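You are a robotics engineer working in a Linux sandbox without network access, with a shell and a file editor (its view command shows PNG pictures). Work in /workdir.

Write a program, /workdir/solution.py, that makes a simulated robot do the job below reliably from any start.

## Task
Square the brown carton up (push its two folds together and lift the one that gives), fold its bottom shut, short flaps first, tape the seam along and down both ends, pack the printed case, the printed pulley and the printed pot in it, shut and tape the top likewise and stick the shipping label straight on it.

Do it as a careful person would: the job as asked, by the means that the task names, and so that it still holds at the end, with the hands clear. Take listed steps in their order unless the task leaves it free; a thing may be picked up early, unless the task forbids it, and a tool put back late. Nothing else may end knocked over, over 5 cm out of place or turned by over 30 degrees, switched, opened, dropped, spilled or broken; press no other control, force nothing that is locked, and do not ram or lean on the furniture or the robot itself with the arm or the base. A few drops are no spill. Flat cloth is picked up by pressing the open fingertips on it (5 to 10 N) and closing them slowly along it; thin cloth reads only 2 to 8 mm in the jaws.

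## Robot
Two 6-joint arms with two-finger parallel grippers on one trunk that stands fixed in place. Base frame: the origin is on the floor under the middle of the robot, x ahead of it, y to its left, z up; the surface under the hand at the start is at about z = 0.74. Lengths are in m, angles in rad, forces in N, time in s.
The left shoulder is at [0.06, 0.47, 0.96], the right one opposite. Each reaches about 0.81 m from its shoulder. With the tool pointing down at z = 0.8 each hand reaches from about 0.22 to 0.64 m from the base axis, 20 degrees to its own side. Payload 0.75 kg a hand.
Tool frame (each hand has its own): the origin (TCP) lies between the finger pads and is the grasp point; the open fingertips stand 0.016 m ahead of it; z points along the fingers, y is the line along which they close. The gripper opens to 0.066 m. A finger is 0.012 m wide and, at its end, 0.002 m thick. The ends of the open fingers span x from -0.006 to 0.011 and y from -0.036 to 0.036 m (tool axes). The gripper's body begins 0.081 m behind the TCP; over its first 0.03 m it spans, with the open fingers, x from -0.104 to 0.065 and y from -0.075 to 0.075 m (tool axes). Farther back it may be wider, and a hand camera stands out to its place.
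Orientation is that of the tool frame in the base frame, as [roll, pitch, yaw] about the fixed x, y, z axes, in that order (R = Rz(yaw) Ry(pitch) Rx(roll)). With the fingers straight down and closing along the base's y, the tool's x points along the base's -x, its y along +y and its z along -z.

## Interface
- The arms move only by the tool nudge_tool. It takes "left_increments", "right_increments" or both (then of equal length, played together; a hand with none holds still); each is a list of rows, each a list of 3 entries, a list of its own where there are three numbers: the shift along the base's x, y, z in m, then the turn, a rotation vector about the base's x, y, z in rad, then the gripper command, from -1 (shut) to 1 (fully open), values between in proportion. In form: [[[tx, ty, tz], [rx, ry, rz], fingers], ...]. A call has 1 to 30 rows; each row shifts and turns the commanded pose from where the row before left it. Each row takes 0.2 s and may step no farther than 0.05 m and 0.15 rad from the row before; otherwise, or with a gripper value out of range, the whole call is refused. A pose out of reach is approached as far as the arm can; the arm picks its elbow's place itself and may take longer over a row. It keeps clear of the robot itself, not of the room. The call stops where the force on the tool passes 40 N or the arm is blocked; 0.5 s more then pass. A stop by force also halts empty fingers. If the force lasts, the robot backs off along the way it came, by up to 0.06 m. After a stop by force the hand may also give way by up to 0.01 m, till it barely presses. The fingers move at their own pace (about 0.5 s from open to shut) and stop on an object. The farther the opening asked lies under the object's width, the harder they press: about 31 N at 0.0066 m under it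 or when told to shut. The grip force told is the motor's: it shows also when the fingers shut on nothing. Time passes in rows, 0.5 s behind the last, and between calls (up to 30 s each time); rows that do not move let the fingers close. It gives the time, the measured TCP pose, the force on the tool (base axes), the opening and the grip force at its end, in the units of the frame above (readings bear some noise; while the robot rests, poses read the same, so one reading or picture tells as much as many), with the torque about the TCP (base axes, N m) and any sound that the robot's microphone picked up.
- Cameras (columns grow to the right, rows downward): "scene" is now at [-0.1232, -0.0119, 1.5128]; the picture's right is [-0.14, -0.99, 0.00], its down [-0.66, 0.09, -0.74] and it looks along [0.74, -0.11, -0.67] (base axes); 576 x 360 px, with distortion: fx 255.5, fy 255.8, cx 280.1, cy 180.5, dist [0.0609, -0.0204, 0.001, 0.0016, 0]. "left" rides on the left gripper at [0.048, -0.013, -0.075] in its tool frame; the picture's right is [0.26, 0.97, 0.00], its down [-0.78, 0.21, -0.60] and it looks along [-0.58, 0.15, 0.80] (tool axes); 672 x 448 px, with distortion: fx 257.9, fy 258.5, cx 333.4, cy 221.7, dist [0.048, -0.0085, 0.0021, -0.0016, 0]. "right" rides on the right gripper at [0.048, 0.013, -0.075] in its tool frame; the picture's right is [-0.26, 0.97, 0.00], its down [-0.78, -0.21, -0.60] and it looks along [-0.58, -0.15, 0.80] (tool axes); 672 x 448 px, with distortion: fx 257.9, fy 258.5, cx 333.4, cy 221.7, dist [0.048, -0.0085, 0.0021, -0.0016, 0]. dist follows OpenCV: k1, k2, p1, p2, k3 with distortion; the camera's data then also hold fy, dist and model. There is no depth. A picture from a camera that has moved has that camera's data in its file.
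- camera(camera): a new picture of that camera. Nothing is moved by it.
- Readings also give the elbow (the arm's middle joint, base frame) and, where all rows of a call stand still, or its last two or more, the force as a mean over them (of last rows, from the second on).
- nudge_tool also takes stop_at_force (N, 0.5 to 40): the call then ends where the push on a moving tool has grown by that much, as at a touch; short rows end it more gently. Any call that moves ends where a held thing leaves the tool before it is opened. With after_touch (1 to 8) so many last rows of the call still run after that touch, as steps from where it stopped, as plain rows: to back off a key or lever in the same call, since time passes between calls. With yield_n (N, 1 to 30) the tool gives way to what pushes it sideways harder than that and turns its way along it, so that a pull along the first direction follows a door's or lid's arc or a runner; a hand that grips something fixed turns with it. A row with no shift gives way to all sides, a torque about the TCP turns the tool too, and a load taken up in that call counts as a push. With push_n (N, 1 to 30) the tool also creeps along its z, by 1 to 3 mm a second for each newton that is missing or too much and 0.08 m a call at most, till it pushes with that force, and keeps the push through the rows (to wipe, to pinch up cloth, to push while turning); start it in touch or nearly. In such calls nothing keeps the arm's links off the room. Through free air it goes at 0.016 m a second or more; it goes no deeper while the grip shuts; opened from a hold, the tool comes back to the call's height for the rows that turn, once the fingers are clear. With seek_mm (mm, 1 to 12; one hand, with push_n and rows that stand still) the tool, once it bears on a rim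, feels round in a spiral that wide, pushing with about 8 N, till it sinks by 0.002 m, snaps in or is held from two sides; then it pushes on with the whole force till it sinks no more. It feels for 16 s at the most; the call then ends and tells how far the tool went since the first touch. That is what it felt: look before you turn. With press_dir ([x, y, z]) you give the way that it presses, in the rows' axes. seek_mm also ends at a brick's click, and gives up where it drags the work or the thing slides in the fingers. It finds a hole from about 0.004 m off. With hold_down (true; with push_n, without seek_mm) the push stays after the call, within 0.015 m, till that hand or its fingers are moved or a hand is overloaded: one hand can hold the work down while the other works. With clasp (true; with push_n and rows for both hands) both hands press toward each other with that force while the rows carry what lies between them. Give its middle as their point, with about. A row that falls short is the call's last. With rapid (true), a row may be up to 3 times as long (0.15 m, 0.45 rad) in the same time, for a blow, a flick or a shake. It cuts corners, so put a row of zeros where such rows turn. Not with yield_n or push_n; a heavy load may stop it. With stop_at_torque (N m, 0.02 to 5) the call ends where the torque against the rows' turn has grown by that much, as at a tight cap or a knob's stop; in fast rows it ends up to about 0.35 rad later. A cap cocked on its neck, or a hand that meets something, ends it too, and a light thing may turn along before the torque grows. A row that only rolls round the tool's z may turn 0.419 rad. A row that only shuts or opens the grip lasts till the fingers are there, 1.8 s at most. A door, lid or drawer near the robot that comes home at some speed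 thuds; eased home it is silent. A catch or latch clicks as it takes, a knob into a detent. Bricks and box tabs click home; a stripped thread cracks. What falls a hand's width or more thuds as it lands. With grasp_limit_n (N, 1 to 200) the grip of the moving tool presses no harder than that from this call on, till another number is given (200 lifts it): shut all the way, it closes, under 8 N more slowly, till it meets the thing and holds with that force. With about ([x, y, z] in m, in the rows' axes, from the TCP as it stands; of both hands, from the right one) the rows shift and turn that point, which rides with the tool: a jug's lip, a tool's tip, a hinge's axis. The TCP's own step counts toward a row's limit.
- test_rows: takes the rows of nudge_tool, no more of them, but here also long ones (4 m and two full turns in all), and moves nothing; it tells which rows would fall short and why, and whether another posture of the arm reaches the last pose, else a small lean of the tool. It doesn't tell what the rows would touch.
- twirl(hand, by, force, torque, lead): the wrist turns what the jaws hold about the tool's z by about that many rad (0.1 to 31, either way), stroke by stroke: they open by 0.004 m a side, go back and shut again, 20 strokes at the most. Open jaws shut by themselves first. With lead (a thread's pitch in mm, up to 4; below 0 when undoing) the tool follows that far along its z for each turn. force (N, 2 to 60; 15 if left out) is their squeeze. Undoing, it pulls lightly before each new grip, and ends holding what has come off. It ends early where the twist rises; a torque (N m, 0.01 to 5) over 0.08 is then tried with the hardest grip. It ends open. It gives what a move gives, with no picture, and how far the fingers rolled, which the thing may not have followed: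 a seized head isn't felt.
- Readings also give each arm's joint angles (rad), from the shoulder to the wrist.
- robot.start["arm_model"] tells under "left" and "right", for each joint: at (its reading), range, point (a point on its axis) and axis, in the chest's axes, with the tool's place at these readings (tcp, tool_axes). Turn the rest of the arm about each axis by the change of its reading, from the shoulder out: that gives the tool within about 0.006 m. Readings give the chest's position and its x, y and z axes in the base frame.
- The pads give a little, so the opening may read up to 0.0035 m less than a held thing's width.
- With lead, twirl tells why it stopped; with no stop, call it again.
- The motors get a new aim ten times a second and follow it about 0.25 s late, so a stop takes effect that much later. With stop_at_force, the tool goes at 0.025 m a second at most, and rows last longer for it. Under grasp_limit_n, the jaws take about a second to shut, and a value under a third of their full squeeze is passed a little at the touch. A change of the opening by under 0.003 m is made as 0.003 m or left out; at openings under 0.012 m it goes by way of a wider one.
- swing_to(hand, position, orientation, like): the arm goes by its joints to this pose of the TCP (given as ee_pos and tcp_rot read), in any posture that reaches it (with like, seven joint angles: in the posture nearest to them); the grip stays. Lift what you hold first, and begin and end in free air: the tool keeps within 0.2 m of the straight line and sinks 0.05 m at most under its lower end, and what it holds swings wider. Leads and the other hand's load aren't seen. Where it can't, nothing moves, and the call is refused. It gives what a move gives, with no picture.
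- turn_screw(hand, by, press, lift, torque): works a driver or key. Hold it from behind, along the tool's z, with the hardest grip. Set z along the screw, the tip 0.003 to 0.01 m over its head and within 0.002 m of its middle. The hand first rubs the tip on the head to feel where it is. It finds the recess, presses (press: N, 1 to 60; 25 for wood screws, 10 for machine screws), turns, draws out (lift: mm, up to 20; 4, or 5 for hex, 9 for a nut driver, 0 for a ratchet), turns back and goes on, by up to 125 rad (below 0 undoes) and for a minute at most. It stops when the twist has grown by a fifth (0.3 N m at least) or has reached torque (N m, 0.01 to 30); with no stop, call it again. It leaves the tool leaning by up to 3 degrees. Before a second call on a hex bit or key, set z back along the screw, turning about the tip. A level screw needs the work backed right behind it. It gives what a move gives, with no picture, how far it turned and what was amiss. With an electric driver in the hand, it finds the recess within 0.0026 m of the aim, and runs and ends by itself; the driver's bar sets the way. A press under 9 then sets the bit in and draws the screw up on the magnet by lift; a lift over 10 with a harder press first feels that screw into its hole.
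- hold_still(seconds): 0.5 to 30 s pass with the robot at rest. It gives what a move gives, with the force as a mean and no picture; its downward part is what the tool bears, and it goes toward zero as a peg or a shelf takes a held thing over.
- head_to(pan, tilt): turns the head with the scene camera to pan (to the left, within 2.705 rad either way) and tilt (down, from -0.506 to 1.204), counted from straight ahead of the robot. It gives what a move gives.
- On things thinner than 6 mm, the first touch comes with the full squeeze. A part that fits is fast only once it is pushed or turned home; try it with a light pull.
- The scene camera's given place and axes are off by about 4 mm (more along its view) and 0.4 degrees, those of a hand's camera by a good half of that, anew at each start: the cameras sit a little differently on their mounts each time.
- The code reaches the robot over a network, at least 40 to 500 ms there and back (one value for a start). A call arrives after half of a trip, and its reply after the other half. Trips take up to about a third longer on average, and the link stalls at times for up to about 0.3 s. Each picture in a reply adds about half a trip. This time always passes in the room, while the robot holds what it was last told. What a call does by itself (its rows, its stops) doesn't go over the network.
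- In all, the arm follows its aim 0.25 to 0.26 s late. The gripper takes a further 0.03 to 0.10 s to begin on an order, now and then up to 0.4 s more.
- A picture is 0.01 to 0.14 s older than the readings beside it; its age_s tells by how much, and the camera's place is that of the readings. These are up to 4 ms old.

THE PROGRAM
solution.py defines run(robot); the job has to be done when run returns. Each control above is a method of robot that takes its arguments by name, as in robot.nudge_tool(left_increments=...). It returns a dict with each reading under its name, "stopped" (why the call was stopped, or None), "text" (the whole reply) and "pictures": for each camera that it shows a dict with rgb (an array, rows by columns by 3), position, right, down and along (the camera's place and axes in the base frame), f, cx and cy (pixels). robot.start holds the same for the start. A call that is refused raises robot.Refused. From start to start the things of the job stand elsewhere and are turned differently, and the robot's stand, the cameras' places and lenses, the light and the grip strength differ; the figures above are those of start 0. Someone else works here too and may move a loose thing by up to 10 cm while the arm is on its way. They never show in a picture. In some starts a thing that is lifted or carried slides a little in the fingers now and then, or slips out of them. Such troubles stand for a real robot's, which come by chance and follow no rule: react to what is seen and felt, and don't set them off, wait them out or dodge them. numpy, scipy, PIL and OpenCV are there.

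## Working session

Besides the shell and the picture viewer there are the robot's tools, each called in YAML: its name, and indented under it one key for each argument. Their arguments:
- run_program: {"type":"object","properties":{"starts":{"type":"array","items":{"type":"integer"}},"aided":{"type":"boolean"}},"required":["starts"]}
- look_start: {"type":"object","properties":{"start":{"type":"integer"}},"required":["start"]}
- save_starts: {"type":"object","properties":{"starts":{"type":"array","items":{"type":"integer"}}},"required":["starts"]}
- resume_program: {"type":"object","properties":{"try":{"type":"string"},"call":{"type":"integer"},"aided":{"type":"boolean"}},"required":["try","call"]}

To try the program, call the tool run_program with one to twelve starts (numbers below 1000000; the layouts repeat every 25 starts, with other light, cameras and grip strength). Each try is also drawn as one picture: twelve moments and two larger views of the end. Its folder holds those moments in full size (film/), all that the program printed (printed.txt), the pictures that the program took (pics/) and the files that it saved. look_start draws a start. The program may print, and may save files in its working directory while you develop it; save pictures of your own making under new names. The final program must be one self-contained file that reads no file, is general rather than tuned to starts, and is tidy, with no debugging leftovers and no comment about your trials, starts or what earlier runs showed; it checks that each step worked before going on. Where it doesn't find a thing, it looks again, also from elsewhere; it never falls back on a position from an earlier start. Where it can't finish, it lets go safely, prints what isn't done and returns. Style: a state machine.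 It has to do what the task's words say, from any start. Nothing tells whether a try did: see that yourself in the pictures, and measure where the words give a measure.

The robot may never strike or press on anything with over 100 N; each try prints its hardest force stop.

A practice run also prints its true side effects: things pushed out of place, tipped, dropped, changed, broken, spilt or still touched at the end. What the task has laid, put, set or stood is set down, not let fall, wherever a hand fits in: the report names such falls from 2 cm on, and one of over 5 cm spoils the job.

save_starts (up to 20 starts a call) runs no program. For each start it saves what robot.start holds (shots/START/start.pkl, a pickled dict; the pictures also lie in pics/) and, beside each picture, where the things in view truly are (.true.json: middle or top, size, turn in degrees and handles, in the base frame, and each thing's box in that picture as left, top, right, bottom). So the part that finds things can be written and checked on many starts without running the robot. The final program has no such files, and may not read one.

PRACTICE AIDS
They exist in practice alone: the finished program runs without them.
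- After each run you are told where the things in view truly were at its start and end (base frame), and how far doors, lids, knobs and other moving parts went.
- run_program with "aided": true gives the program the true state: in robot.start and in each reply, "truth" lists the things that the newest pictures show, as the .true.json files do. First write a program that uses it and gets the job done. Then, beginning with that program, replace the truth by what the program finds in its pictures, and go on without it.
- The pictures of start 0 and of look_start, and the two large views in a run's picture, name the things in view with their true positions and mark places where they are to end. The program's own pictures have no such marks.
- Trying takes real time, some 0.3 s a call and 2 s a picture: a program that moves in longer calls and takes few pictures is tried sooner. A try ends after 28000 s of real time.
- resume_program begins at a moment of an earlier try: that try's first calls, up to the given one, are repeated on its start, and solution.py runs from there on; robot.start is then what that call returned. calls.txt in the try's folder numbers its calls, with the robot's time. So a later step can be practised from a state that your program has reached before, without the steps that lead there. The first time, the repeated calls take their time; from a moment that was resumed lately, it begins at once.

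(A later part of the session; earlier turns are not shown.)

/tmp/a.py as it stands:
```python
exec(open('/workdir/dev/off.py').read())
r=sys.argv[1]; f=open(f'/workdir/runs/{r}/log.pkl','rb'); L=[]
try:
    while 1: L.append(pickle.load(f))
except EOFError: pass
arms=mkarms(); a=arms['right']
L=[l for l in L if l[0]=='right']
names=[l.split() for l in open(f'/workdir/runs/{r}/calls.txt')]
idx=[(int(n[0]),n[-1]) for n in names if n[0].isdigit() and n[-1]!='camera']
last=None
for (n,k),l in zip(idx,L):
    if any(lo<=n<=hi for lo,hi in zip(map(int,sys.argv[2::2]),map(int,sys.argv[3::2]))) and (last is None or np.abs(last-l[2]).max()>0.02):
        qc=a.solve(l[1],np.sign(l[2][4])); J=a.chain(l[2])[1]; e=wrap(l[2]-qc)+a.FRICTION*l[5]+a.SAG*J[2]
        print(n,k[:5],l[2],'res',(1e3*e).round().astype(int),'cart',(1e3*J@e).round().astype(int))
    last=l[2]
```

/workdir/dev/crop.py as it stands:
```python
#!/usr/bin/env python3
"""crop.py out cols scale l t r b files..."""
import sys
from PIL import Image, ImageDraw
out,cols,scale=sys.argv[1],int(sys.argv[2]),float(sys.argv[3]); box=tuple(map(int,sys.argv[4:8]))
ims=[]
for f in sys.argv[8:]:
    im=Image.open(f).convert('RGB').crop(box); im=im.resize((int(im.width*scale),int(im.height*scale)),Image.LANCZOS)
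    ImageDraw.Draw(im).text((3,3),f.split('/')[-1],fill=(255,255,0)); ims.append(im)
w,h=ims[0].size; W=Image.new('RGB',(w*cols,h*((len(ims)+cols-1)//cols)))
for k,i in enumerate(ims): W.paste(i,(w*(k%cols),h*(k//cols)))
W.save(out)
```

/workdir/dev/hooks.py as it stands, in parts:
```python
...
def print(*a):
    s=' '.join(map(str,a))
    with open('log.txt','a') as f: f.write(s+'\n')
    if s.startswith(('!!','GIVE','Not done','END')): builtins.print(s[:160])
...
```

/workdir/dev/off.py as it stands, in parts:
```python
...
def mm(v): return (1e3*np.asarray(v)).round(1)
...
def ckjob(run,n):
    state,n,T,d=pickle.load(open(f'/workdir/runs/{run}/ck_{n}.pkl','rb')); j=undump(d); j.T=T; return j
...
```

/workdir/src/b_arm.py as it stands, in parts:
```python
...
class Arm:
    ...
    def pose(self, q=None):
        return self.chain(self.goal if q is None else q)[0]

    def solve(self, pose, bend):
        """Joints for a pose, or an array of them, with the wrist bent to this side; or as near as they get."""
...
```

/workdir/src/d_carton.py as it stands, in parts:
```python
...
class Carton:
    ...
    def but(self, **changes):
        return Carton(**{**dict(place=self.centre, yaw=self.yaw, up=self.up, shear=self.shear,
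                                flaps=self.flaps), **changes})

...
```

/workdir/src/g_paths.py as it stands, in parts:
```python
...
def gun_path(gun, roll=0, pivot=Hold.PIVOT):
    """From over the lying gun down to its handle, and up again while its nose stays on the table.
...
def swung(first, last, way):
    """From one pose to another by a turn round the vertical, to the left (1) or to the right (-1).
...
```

```bash
cd /workdir && cat runs/129_start23/log.txt | cut -c1-230; python3 dev/crop.py /tmp/m.png 4 1 150 0 576 300 runs/129_start23/*_s.png
```

```text
(array([ 0.445, -0.415,  0.769]), 0.05011568721696176) 1.0 48.75684266907081 [0.15  0.034 0.14 ] False
640 [ 513 -175 1171] [ 0.599  0.232  1.043 -0.06   1.181 -0.152] [13.3  8.3 10.3] [ 262    2 1043] -25.0 90 [ 209   26 1118] 0.0
642 [ 478 -252 1169] [ 0.632  0.072  1.245 -0.375  1.31   0.422] [10.2  6.3  6.1] [ 262    2 1043] -25.0 90 [ 209   26 1118] 0.0
644 [ 450 -318 1167] [ 0.611  0.04   1.271 -0.517  1.567  0.865] [6.2 4.8 1.9] [ 262    2 1043] -25.0 90 [ 209   26 1118] 0.0
646 [ 426 -372 1137] [ 0.524  0.038  1.353 -0.519  1.729  1.302] [1.6 0.2 3.7] [ 358 -526  769] -7.0 0 [ 263 -531  769] 0.0
648 [ 406 -413 1109] [ 0.397  0.058  1.404 -0.433  1.839  1.724] [-0.9 -0.2  1.8] [ 358 -526  769] -7.0 0 [ 263 -531  769] 0.0
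650 [ 392 -442 1084] [ 0.25   0.075  1.449 -0.293  1.884  2.145] [0.8 0.1 3. ] [ 358 -526  769] -7.0 0 [ 263 -531  769] 0.0
652 [ 384 -459 1056] [ 0.114  0.08   1.523 -0.136  1.844  2.588] [1.9 1.3 4.1] [ 358 -526  769] -7.0 0 [ 263 -531  769] 0.0
654 [ 383 -464 1026] [0.016 0.08  1.615 0.003 1.743 3.038] [6.1 0.5 3.8] [ 358 -526  769] -7.0 0 [ 263 -531  769] 0.0
```

View /workdir/runs/129_start23/film.png

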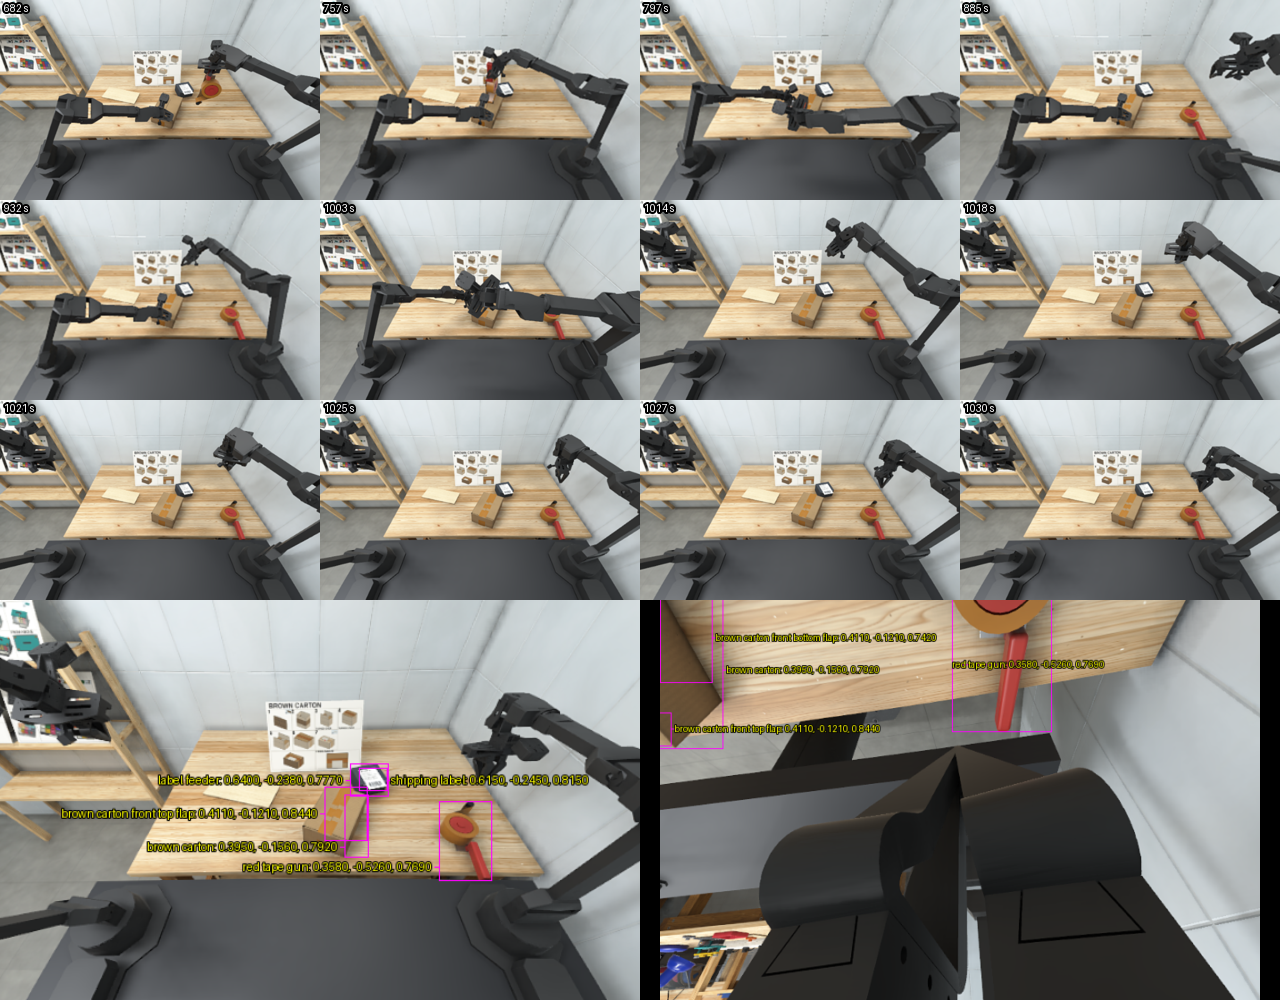

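```bash
cd /workdir && grep -n "stops so far" dev/hooks.py | cut -c1-250; tail -20 runs/129_start23/calls.txt | head -8; cat runs/129_start23/printed.txt | head
```

```text
20:                if name!='camera' and l and not l.startswith(('heard: rip','left_','right_','time_s','chest','head pan','left joints','right joints','stops so far')): print(f'  #{s.n}>>',l[:200])
635 1003.0 s camera
636 1004.4 s nudge_tool
637 1005.3 s nudge_tool
638 1009.9 s nudge_tool
639 1013.6 s nudge_tool
640 1013.7 s camera
641 1015.8 s nudge_tool
642 1016.0 s camera
```

```bash
cd /workdir && ls runs/122_start23/film; python3 /tmp/a.py 122_start23 630 660 | cut -c1-150; sed -n 636,644p runs/122_start23/calls.txt; python3 dev/crop.py /tmp/m.png 3 1.5 150 0 576 330 runs/122_start23/{242,525,635,663}_s.png runs/122_start23/604_l.png
```

```text
00_0s.png
01_137s.png
02_419s.png
03_456s.png
04_553s.png
05_651s.png
06_854s.png
07_1062s.png
08_1078s.png
09_1106s.png
10_1136s.png
11_1170s.png
630 nudge [ 1.68  0.48  1.68 -1.41  1.13  0.91] res [ 13   3   1  13 -13  42] cart [-8  2 -5 32 33  1]
631 nudge [ 1.68  0.5   1.69 -1.42  1.12  0.94] res [ 13   4   1  12 -13  42] cart [-8  2 -5 32 32  1]
632 nudge [ 1.72  0.54  1.61 -1.38  1.19  0.88] res [ 3  3  1 10 -1 12] cart [-2 -1 -4  5 13 -6]
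633 nudge [ 1.46  0.19  1.46 -0.78  0.99  0.38] res [ 4 16  4 -6  3 21] cart [ -1   2 -10 -10   6 -11]
638 nudge [ 0.65  0.    1.54 -0.6   1.44  1.09] res [  506  -161  -120  -520  -263 -1902] cart [   9  155  168 -997  -57 2188]
639 nudge [ 0.48  0.07  1.47 -0.51  1.8   1.8 ] res [  2  -6 -12  -7   2  -9] cart [  1   0   6   1 -13   9]
644 nudge [ 0.61  0.12  1.35 -0.15  0.99 -0.04] res [  467   -53  -309   -69  -715 -3036] cart [  -17   285   250 -1240 -1719  2884]
645 swing [ 0.33  0.12  1.58 -0.33  1.78  2.34] res [ 178  -45  -72 -254   81 -654] cart [  6  15  52 -94 147 767]
646 nudge [ 0.16  0.16  1.64 -0.1   1.72  3.  ] res [ 10   0 -16 -17  22   8] cart [  0   0   5 -21   2   4]
647 nudge [ 0.15  0.19  1.73 -0.1   1.59  3.01] res [  8 -10  -9 -17  20  11] cart [ -1  -1   7 -20  -4   1]
648 nudge [ 0.15  0.13  1.83 -0.09  1.44  3.02] res [ 10  -6 -13 -21  24  21] cart [  0  -1   6 -25  -1  -4]
649 nudge [ 0.14  0.07  1.94 -0.07  1.26  3.01] res [ 17  -7 -15 -25  26  26] cart [  0   1   7 -27  -1   0]
650 nudge [ 0.13  0.02  2.06 -0.04  1.07  2.99] res [ 14 -12 -11 -20  21  31] cart [  0   1   7 -18  -5  -8]
651 nudge [ 0.13  0.11  2.13 -0.04  0.91  2.99] res [ 13 -16  -4 -20  21  31] cart [ -1   1   6 -16  -2  -6]
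652 nudge [ 0.12  0.24  2.19 -0.05  0.73  3.  ] res [ 11 -21   1 -26  21  41] cart [ -2   0   7 -18  -2 -11]
653 nudge [ 0.12  0.35  2.2  -0.06  0.61  3.  ] res [ 11 -29   1 -33  21  45] cart [  1   0   9 -19 -10  -7]
655 nudge [ 0.12  0.03  2.08 -0.05  1.04  2.99] res [ 11 -18  -6 -22  22  27] cart [ -1   0   8 -19  -5  -6]
656 nudge [ 0.17  0.58  1.24  0.59  1.5  -0.22] res [ -22 -195  306 -140 -101  857] cart [ -44  -42   -7 -345  453 -745]
657 nudge [ 0.19  0.79  0.89  0.74  1.65 -1.04] res [ -2  12 -43  10  48  32] cart [-1  0  8  3 27  6]
658 nudge [ 0.19  0.79  0.93  0.73  1.61 -1.07] res [-2 12 -3 -5 13  7] cart [-2 -2 -6 -9 22  2]
659 nudge [ 0.1  -0.53  1.78 -0.07  1.47  0.1 ] res [-10  -3  -5   6   0 -13] cart [ 0 -1  2  1 -7  4]
660 swing [ 0.68  0.48  1.32 -0.03  0.89  0.01] res [ 5 -4 -2 -1  0  1] cart [-1  2  3  4 -4  4]
636 1005.0 s nudge_tool
637 1005.9 s nudge_tool
638 1010.4 s nudge_tool
639 1017.1 s nudge_tool
640 1020.3 s nudge_tool
641 1021.6 s nudge_tool
642 1022.9 s nudge_tool
643 1023.8 s nudge_tool
644 1025.2 s nudge_tool
```

View /tmp/m.png

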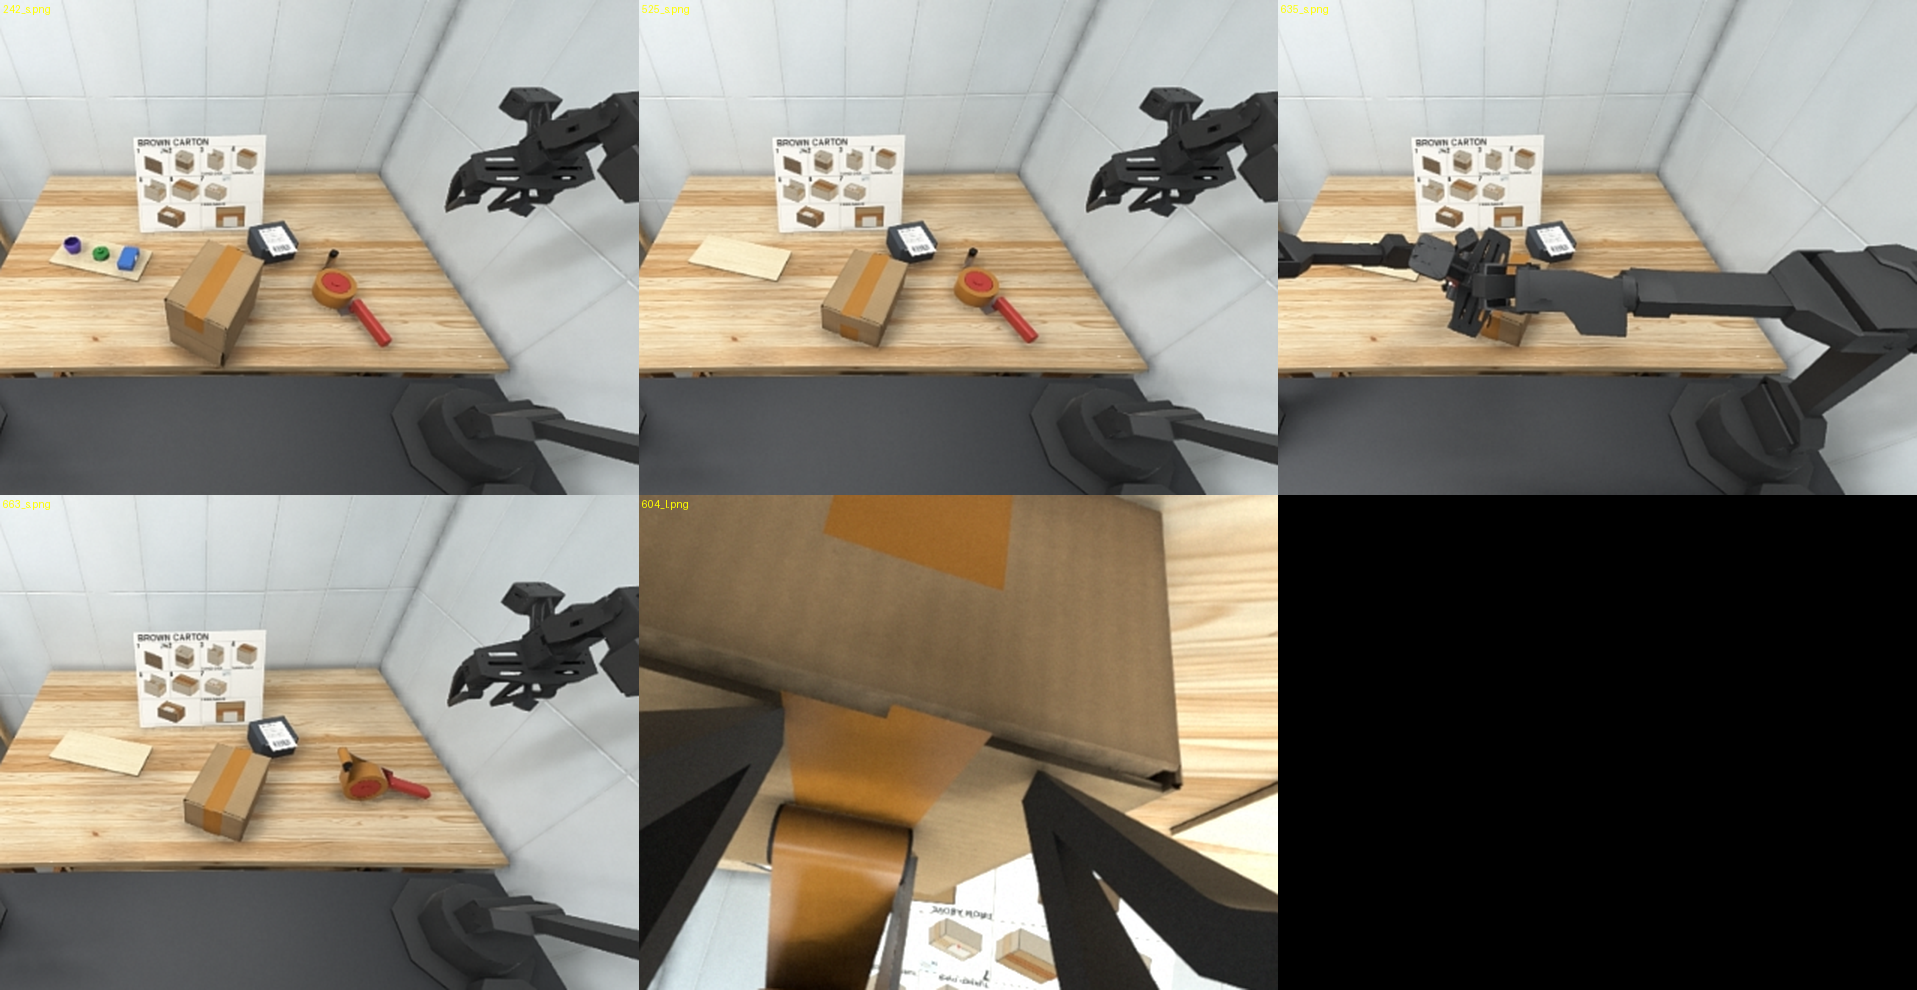

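```bash
cd /workdir && cat > /tmp/b.py <<'E'
exec(open('/workdir/dev/off.py').read())
for run,n in (('122_start23',635),('122_start23',222),('112_start16',None),('108_start1',None)):
    if n is None:
        import re
        n=[int(m[1]) for m in re.finditer(r'== #(\d+) t=\d+ put_gun',open(f'/workdir/runs/{run}/log.txt').read())][-1 if '16' in run else 0]
    j=ckjob(run,n); j.carton=j.carton.but()
    path = gun_path(j.gun_home, j.roll_side, j.hold.pivot)
    W=swung(path[-1], j.hold.pose(j.carton, (-0.12, 0, 0.06), 10), j.roll_side)[::-1]
    a=j.body.arms['right']
    print(run,n,j.hold.pivot,j.roll_side,j.label[0],j.gun_home)
    for p,R in W[::2]+W[-1:]+path[-2:-3:-1]: print('  ',mm(p),mm(p+R@j.hold.roller),a.solve((p,R),1))
E
OMP_NUM_THREADS=1 python3 /tmp/b.py | cut -c1-140
```

```text
122_start23 635 48.75684266907081 1.0 [ 0.63 -0.23  0.81] (array([ 0.45, -0.42,  0.77]), 0.05011568721696176)
   [ 533.4 -106.7 1114.6] [ 530.5 -127.7  908.1] [ 0.57  0.41  1.    0.28  1.05 -0.7 ]
   [ 496.5 -188.2 1114.6] [ 472.4 -206.1  909.2] [ 0.62  0.12  1.39 -0.16  0.96 -0.01]
   [ 464.9 -258.1 1114.6] [ 425.1 -256.7  910.8] [ 0.66  0.01  1.5  -0.46  1.17  0.61]
   [ 438.5 -316.3 1101.6] [ 398.8 -286.1  900. ] [ 0.65  0.    1.54 -0.56  1.42  1.09]
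   [ 417.4 -362.9 1075.5] [ 397.8 -306.1  876.8] [ 0.57  0.04  1.57 -0.54  1.6   1.51]
   [ 401.6 -397.8 1049.5] [ 418.2 -329.5  854.1] [ 0.45  0.09  1.58 -0.43  1.71  1.92]
   [ 391.1 -421.1 1023.4] [ 448.7 -365.2  832. ] [ 0.31  0.13  1.59 -0.29  1.75  2.34]
   [ 385.8 -432.8  997.4] [ 474.  -413.5  810.4] [ 0.19  0.16  1.63 -0.13  1.72  2.77]
   [ 385.1 -434.2  984.3] [ 480.1 -440.1  799.7] [ 0.14  0.16  1.66 -0.06  1.68  2.99]
   [ 385.1 -434.2  944.3] [ 480.1 -440.1  759.7] [ 0.14  0.21  1.74 -0.06  1.56  3.  ]
122_start23 222 49.29736889089234 1.0 [ 0.63 -0.23  0.81] (array([ 0.45, -0.42,  0.77]), 0.05011568721696176)
   [ 488.8  -85.3 1189.4] [ 485.9 -102.9  980.1] [ 0.69  0.4   0.74  0.13  1.28 -0.46]
   [ 463.  -172.1 1189.4] [ 440.6 -186.6  981. ] [ 0.73  0.13  1.12 -0.24  1.25  0.1 ]
   [ 440.9 -246.6 1189.4] [ 404.4 -242.9  982.5] [ 0.74  0.04  1.21 -0.48  1.47  0.59]
   [ 422.4 -308.6 1168.8] [ 386.8 -277.9  964.1] [ 0.69  0.03  1.28 -0.57  1.67  1.03]
   [ 407.7 -358.2 1127.8] [ 391.7 -303.   925.8] [ 0.59  0.04  1.39 -0.53  1.78  1.46]
   [ 396.6 -395.5 1086.8] [ 415.4 -330.2  888.1] [ 0.45  0.08  1.46 -0.43  1.83  1.89]
   [ 389.3 -420.3 1045.8] [ 447.1 -367.7  850.9] [ 0.31  0.12  1.54 -0.28  1.82  2.33]
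   [ 385.6 -432.7 1004.8] [ 472.2 -415.8  814.2] [ 0.19  0.15  1.62 -0.13  1.74  2.77]
   [ 385.1 -434.2  984.3] [ 478.1 -441.5  796.1] [ 0.14  0.16  1.67 -0.06  1.67  2.99]
   [ 385.1 -434.2  944.3] [ 478.1 -441.5  756.1] [ 0.14  0.2   1.75 -0.06  1.55  2.99]
112_start16 369 36.6215786654646 1.0 [ 0.56 -0.33  0.81] (array([ 0.44, -0.52,  0.77]), 0.25073350154841717)
   [ 480.4 -116.8 1183.6] [ 480.6 -126.4  980.1] [ 0.62  0.12  1.28  0.29  0.83 -0.59]
   [ 457.  -225.1 1183.6] [ 441.6 -233.5  980.6] [ 0.64 -0.14  1.57 -0.28  0.86  0.15]
   [ 436.9 -317.9 1183.6] [ 410.1 -312.1  981.7] [ 0.65 -0.23  1.63 -0.62  1.15  0.68]
   [ 420.2 -395.3 1163.7] [ 394.6 -367.5  963.4] [ 0.58 -0.21  1.65 -0.75  1.42  1.08]
   [ 406.8 -457.2 1123.8] [ 398.6 -409.8  925.8] [ 0.44 -0.12  1.68 -0.75  1.6   1.44]
   [ 396.8 -503.6 1084. ] [ 418.7 -449.5  888.7] [ 0.27  0.01  1.64 -0.66  1.73  1.79]
   [ 390.1 -534.5 1044.1] [ 445.  -493.5  852.2] [ 0.09  0.14  1.58 -0.51  1.83  2.15]
   [ 386.8 -550.  1004.3] [ 464.9 -542.1  816.2] [-0.06  0.26  1.53 -0.32  1.87  2.55]
   [ 386.4 -551.9  984.3] [ 468.7 -565.8  798.4] [-0.13  0.3   1.53 -0.21  1.85  2.76]
   [ 386.4 -551.9  944.3] [ 468.7 -565.8  758.4] [-0.13  0.35  1.6  -0.21  1.74  2.79]
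108_start1 178 41.864735996393776 1.0 [ 0.65 -0.29  0.81] (array([ 0.49, -0.48,  0.77]), -0.01830986200014701)
   [ 528.6 -105.7 1186.3] [ 526.  -122.6  980.1] [ 0.57  0.38  0.84  0.3   1.11 -0.64]
   [ 503.9 -201.8 1186.3] [ 482.  -215.4  981. ] [ 0.6   0.09  1.25 -0.17  1.02 -0.  ]
   [ 482.8 -284.2 1186.3] [ 447.5 -279.1  982.5] [ 0.62  0.    1.32 -0.52  1.25  0.57]
   [ 465.2 -352.9 1166.1] [ 432.4 -320.8  964.3] [ 0.58  0.03  1.34 -0.66  1.52  1.02]
   [ 451.1 -407.8 1125.7] [ 440.3 -352.7  926.6] [ 0.47  0.1   1.36 -0.66  1.71  1.44]
   [ 440.6 -449.  1085.3] [ 466.  -387.6  889.4] [ 0.33  0.21  1.34 -0.56  1.86  1.85]
   [ 433.5 -476.5 1044.9] [ 496.6 -433.1  852.7] [ 0.17  0.3   1.32 -0.39  1.94  2.28]
   [ 430.  -490.2 1004.5] [ 516.5 -487.4  816.6] [ 0.04  0.37  1.33 -0.18  1.92  2.75]
   [ 429.5 -491.9  984.3] [ 518.1 -514.6  798.7] [-0.02  0.39  1.37 -0.08  1.87  2.98]
   [ 429.5 -491.9  944.3] [ 518.1 -514.6  758.7] [-0.02  0.42  1.45 -0.07  1.75  2.99]
```

```bash
cd /workdir && for r in runs/1{09,12,17,22}_*; do echo -n "${r:5} "; grep -E " off goal|left the tool|gun width" $r/log.txt | sed -E 's/.*gun width ([0-9.]+).*/[w\1/; s/.* off goal.*piv(-?[0-9]+).* w([0-9.]+)/p\1 w\2]/; s/.* off goal.* w([0-9.]+)/w\1]/; s/.*FAILED [0-9]+ (\w+).*row ([0-9]+).*/LEFT-\1-\2/' | tr '\n' ' '; echo; done; grep -B6 "left the tool" runs/117_start18/log.txt | cut -c1-150
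```

```text
109_start1 [w0.0244 [w0.0221 [w0.0224 [w0.0221 #454 off goal[139  -5  48] read[140   3  45] true[159  -9  39] lean26 side-2 yaw-11 piv41 C[-4  7]y-0 [w0.0218 
109_start2 [w0.0228 [w0.0218 #297 off goal[144   0  52] read[146   1  56] true[163   7  43] lean24 side-2 yaw1 piv44 C[-1  6]y-0 [w0.0218 [w0.0218 
109_start5 [w0.0235 #204 off goal[145   0  52] read[142   0  53] true[153  -6  23] lean24 side-0 yaw-3 piv27 C[-3  5]y0 
109_start6 [w0.0218 [w0.0218 #303 off goal[144   0  52] read[140   2  55] true[163   8  23] lean22 side-2 yaw-9 piv39 C[-6 12]y0 
109_start8 [w0.0218 #212 off goal[144   0  52] read[142   5  52] true[152  16  22] lean27 side-3 yaw1 piv42 C[1 6]y1 [w0.0218 #460 off goal[144   0  52] read[140  12  68] true[155  24  42] lean28 side-5 yaw-0 piv43 C[-4  5]y1 snap [w0.0218 #573 off goal[144   0  52] read[145   4  48] true[152  17  22] lean27 side-4 yaw3 piv45 C[ 3 -1]y-2 [w0.0218 #676 off goal[144   0  52] read[135   4  53] true[156  19  47] lean26 side-5 yaw4 piv46 C[3 1]y-3 
109_start9 [w0.0244 [w0.0226 #263 off goal[144   0  52] read[144   2  55] true[143  15  48] lean28 side-3 yaw2 piv45 C[4 0]y-0 snap [w0.0218 #501 off goal[144   0  52] read[140   1  53] true[165   8  47] lean27 side-2 yaw1 piv42 C[-18  -2]y-1 [w0.0218 #602 off goal[144   0  52] read[143   3  50] true[160 -22  42] lean24 side-2 yaw5 piv39 C[-3  4]y-8 [w0.0218 #735 off goal[144   0  52] read[141   3  56] true[133 -24  53] lean30 side-3 yaw7 piv42 C[ 0 14]y-8 [w0.0218 #840 off goal[144   0  52] read[146   4  56] true[155 -27  50] lean25 side-3 yaw10 piv44 C[-2 13]y-9 [w0.0218 #945 off goal[144   0  52] read[142   2  52] true[160 -27  45] lean24 side-2 yaw-2 piv39 C[-4 20]y-4 [w0.0218 
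112_start10 [w0.0238 #222 off goal[144   0  52] read[144   4  57] true[168  -5  48] lean24 side-0 yaw-4 piv36 C[-2  5]y-0 
112_start11 [w0.022 #219 off goal[144   0  52] read[140   6  54] true[148  11  44] lean27 side-2 yaw-2 piv34 C[ 1 -2]y0 
112_start12 [w0.022 #292 off goal[144   0  52] read[136   1  56] true[152  -6  48] lean27 side0 yaw-2 piv31 C[-4  0]y-1 
112_start13 [w0.0229 #248 off goal[144   0  52] read[139   0  55] true[178  -1  37] lean19 side-3 yaw-5 piv30 C[-2 -8]y-1 [w0.0218 #395 off goal[144   0  52] read[144   2  56] true[177   0  38] lean20 side-4 yaw-5 piv34 C[-1 -9]y-1 [w0.0218 #541 off goal[144   0  52] read[143   3  58] true[176   2  40] lean20 side-3 yaw-6 piv33 C[ 0 -9]y-1 [w0.0218 #686 off goal[144   0  52] read[147   7  56] true[180   8  39] lean20 side-3 yaw-3 piv32 C[  0 -10]y-1 [w0.0218 #832 off goal[144   0  52] read[148   5  57] true[182  -5  39] lean19 side-3 yaw-5 piv31 C[  1 -10]y-1 [w0.0218 #978 off goal[144   0  52] read[148   6  56] true[181   3  38] lean20 side-2 yaw-4 piv32 C[  1 -11]y-1 [w0.0218 #1121 off goal[144   0  52] read[150   8  57] true[183   4  40] lean19 side-3 yaw-5 piv33 C[ 0 -9]y-1 [w0.0218 #1266 off goal[144   0  52] read[152   6  55] true[188   6  37] lean19 side-3 yaw-4 piv31 C[-1 -9]y-0 [w0.0218 #1411 off goal[144   0  52] read[151   5  57] true[188   4  40] lean19 side-2 yaw-2 piv31 C[ -1 -11]y-1 
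112_start14 [w0.0235 #216 off goal[144   0  52] read[140   5  57] true[169   6  32] lean22 side-4 yaw-4 piv36 C[-5 -8]y-1 [w0.0219 #363 off goal[144   0  52] read[142   5  55] true[170   4  35] lean23 side-3 yaw-6 piv35 C[ -7 -12]y-1 [w0.0219 #509 off goal[144   0  52] read[142   7  54] true[168   6  33] lean23 side-2 yaw-6 piv35 C[ -5 -10]y-0 [w0.0219 #654 off goal[144   0  52] read[139   4  55] true[155   8  36] lean25 side-4 yaw-6 piv38 C[ -3 -12]y-1 [w0.0235 #800 off goal[144   0  52] read[139   2  56] true[165  10  35] lean23 side-6 yaw-3 piv42 C[-6 -9]y-1 [w0.0219 #945 off goal[144   0  52] read[144   3  52] true[161   0  35] lean25 side-2 yaw-8 piv41 C[ -6 -11]y1 [w0.0219 #1092 off goal[144   0  52] read[142   4  53] true[157   1  34] lean25 side-2 yaw-10 piv42 C[ -3 -11]y-0 
112_start16 [w0.022 #232 off goal[144   0  52] read[141   5  55] true[146   0  47] lean28 side0 yaw-1 piv32 C[-2 -1]y0 LEFT-put_gun-1 [w0.022 #369 off goal[144   0  52] read[141   4  56] true[146   7  48] lean28 side-1 yaw-2 piv36 C[-2 -4]y1 LEFT-put_gun-30 
117_start17 [w0.0248 p49 w21.9] [w0.0221 p47 w21.7] [w0.0219 p53 w22.2] 
117_start18 [w0.022 p45 w23.2] [w0.0218 p45 w23.2] [w0.0218 LEFT-take_gun-1 [w0.022 p51 w23.0] 
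117_start19 [w0.022 p48 w22.0] [w0.022 p45 w21.7] [w0.022 p48 w21.7] 
117_start20 [w0.0245 p43 w21.7] [w0.0218 p49 w21.8] [w0.0218 p48 w21.8] 
117_start21 [w0.0221 p53 w22.4] [w0.0218 p52 w22.1] [w0.0221 p53 w22.1] 
117_start22 [w0.022 p48 w22.0] [w0.022 p48 w22.0] 
122_start17 
122_start19 [w0.022 p50 w22.0] [w0.022 p49 w22.0] 
122_start20 [w0.0245 p48 w22.0] [w0.0218 p50 w22.3] 
122_start21 [w0.0218 p53 w22.4] [w0.0218 p53 w22.4] 
122_start23 [w0.0252 p48 w22.1] [w0.0218 [w0.0218 p48 w22.1] 
122_start24 [w0.0219 p50 w21.9] [w0.0219 p50 w22.1] 
#580 held l:lag[-4  3 -1] F[-4  8 24] r:lag[ 1 -1 -3] F[-5 -1 -8]  T:[401 -81 792] y151 s87 u_z-0.00 v_z1.00 B90/90/90/90 T95/93/90/90
#581 see C[394 -87]y-29s88 0.399  T:[401 -81 792] y151 s87 u_z-0.00 v_z1.00 B90/90/90/90 T95/93/90/90
== #581 t=910 take_gun
#584 gun [12  5  0] -7.67 [0.475, -0.382, 0.769] -8 None 
#586 gun [-1  1  0] -7.71 [0.475, -0.382, 0.769] -8 None 
#588 gun width 0.0218 14.5 None 
!! FAILED 590 take_gun an arm was stopped: stopped in row 1 (right hand): the held thing left the tool; the commanded pose is now the measured one
```

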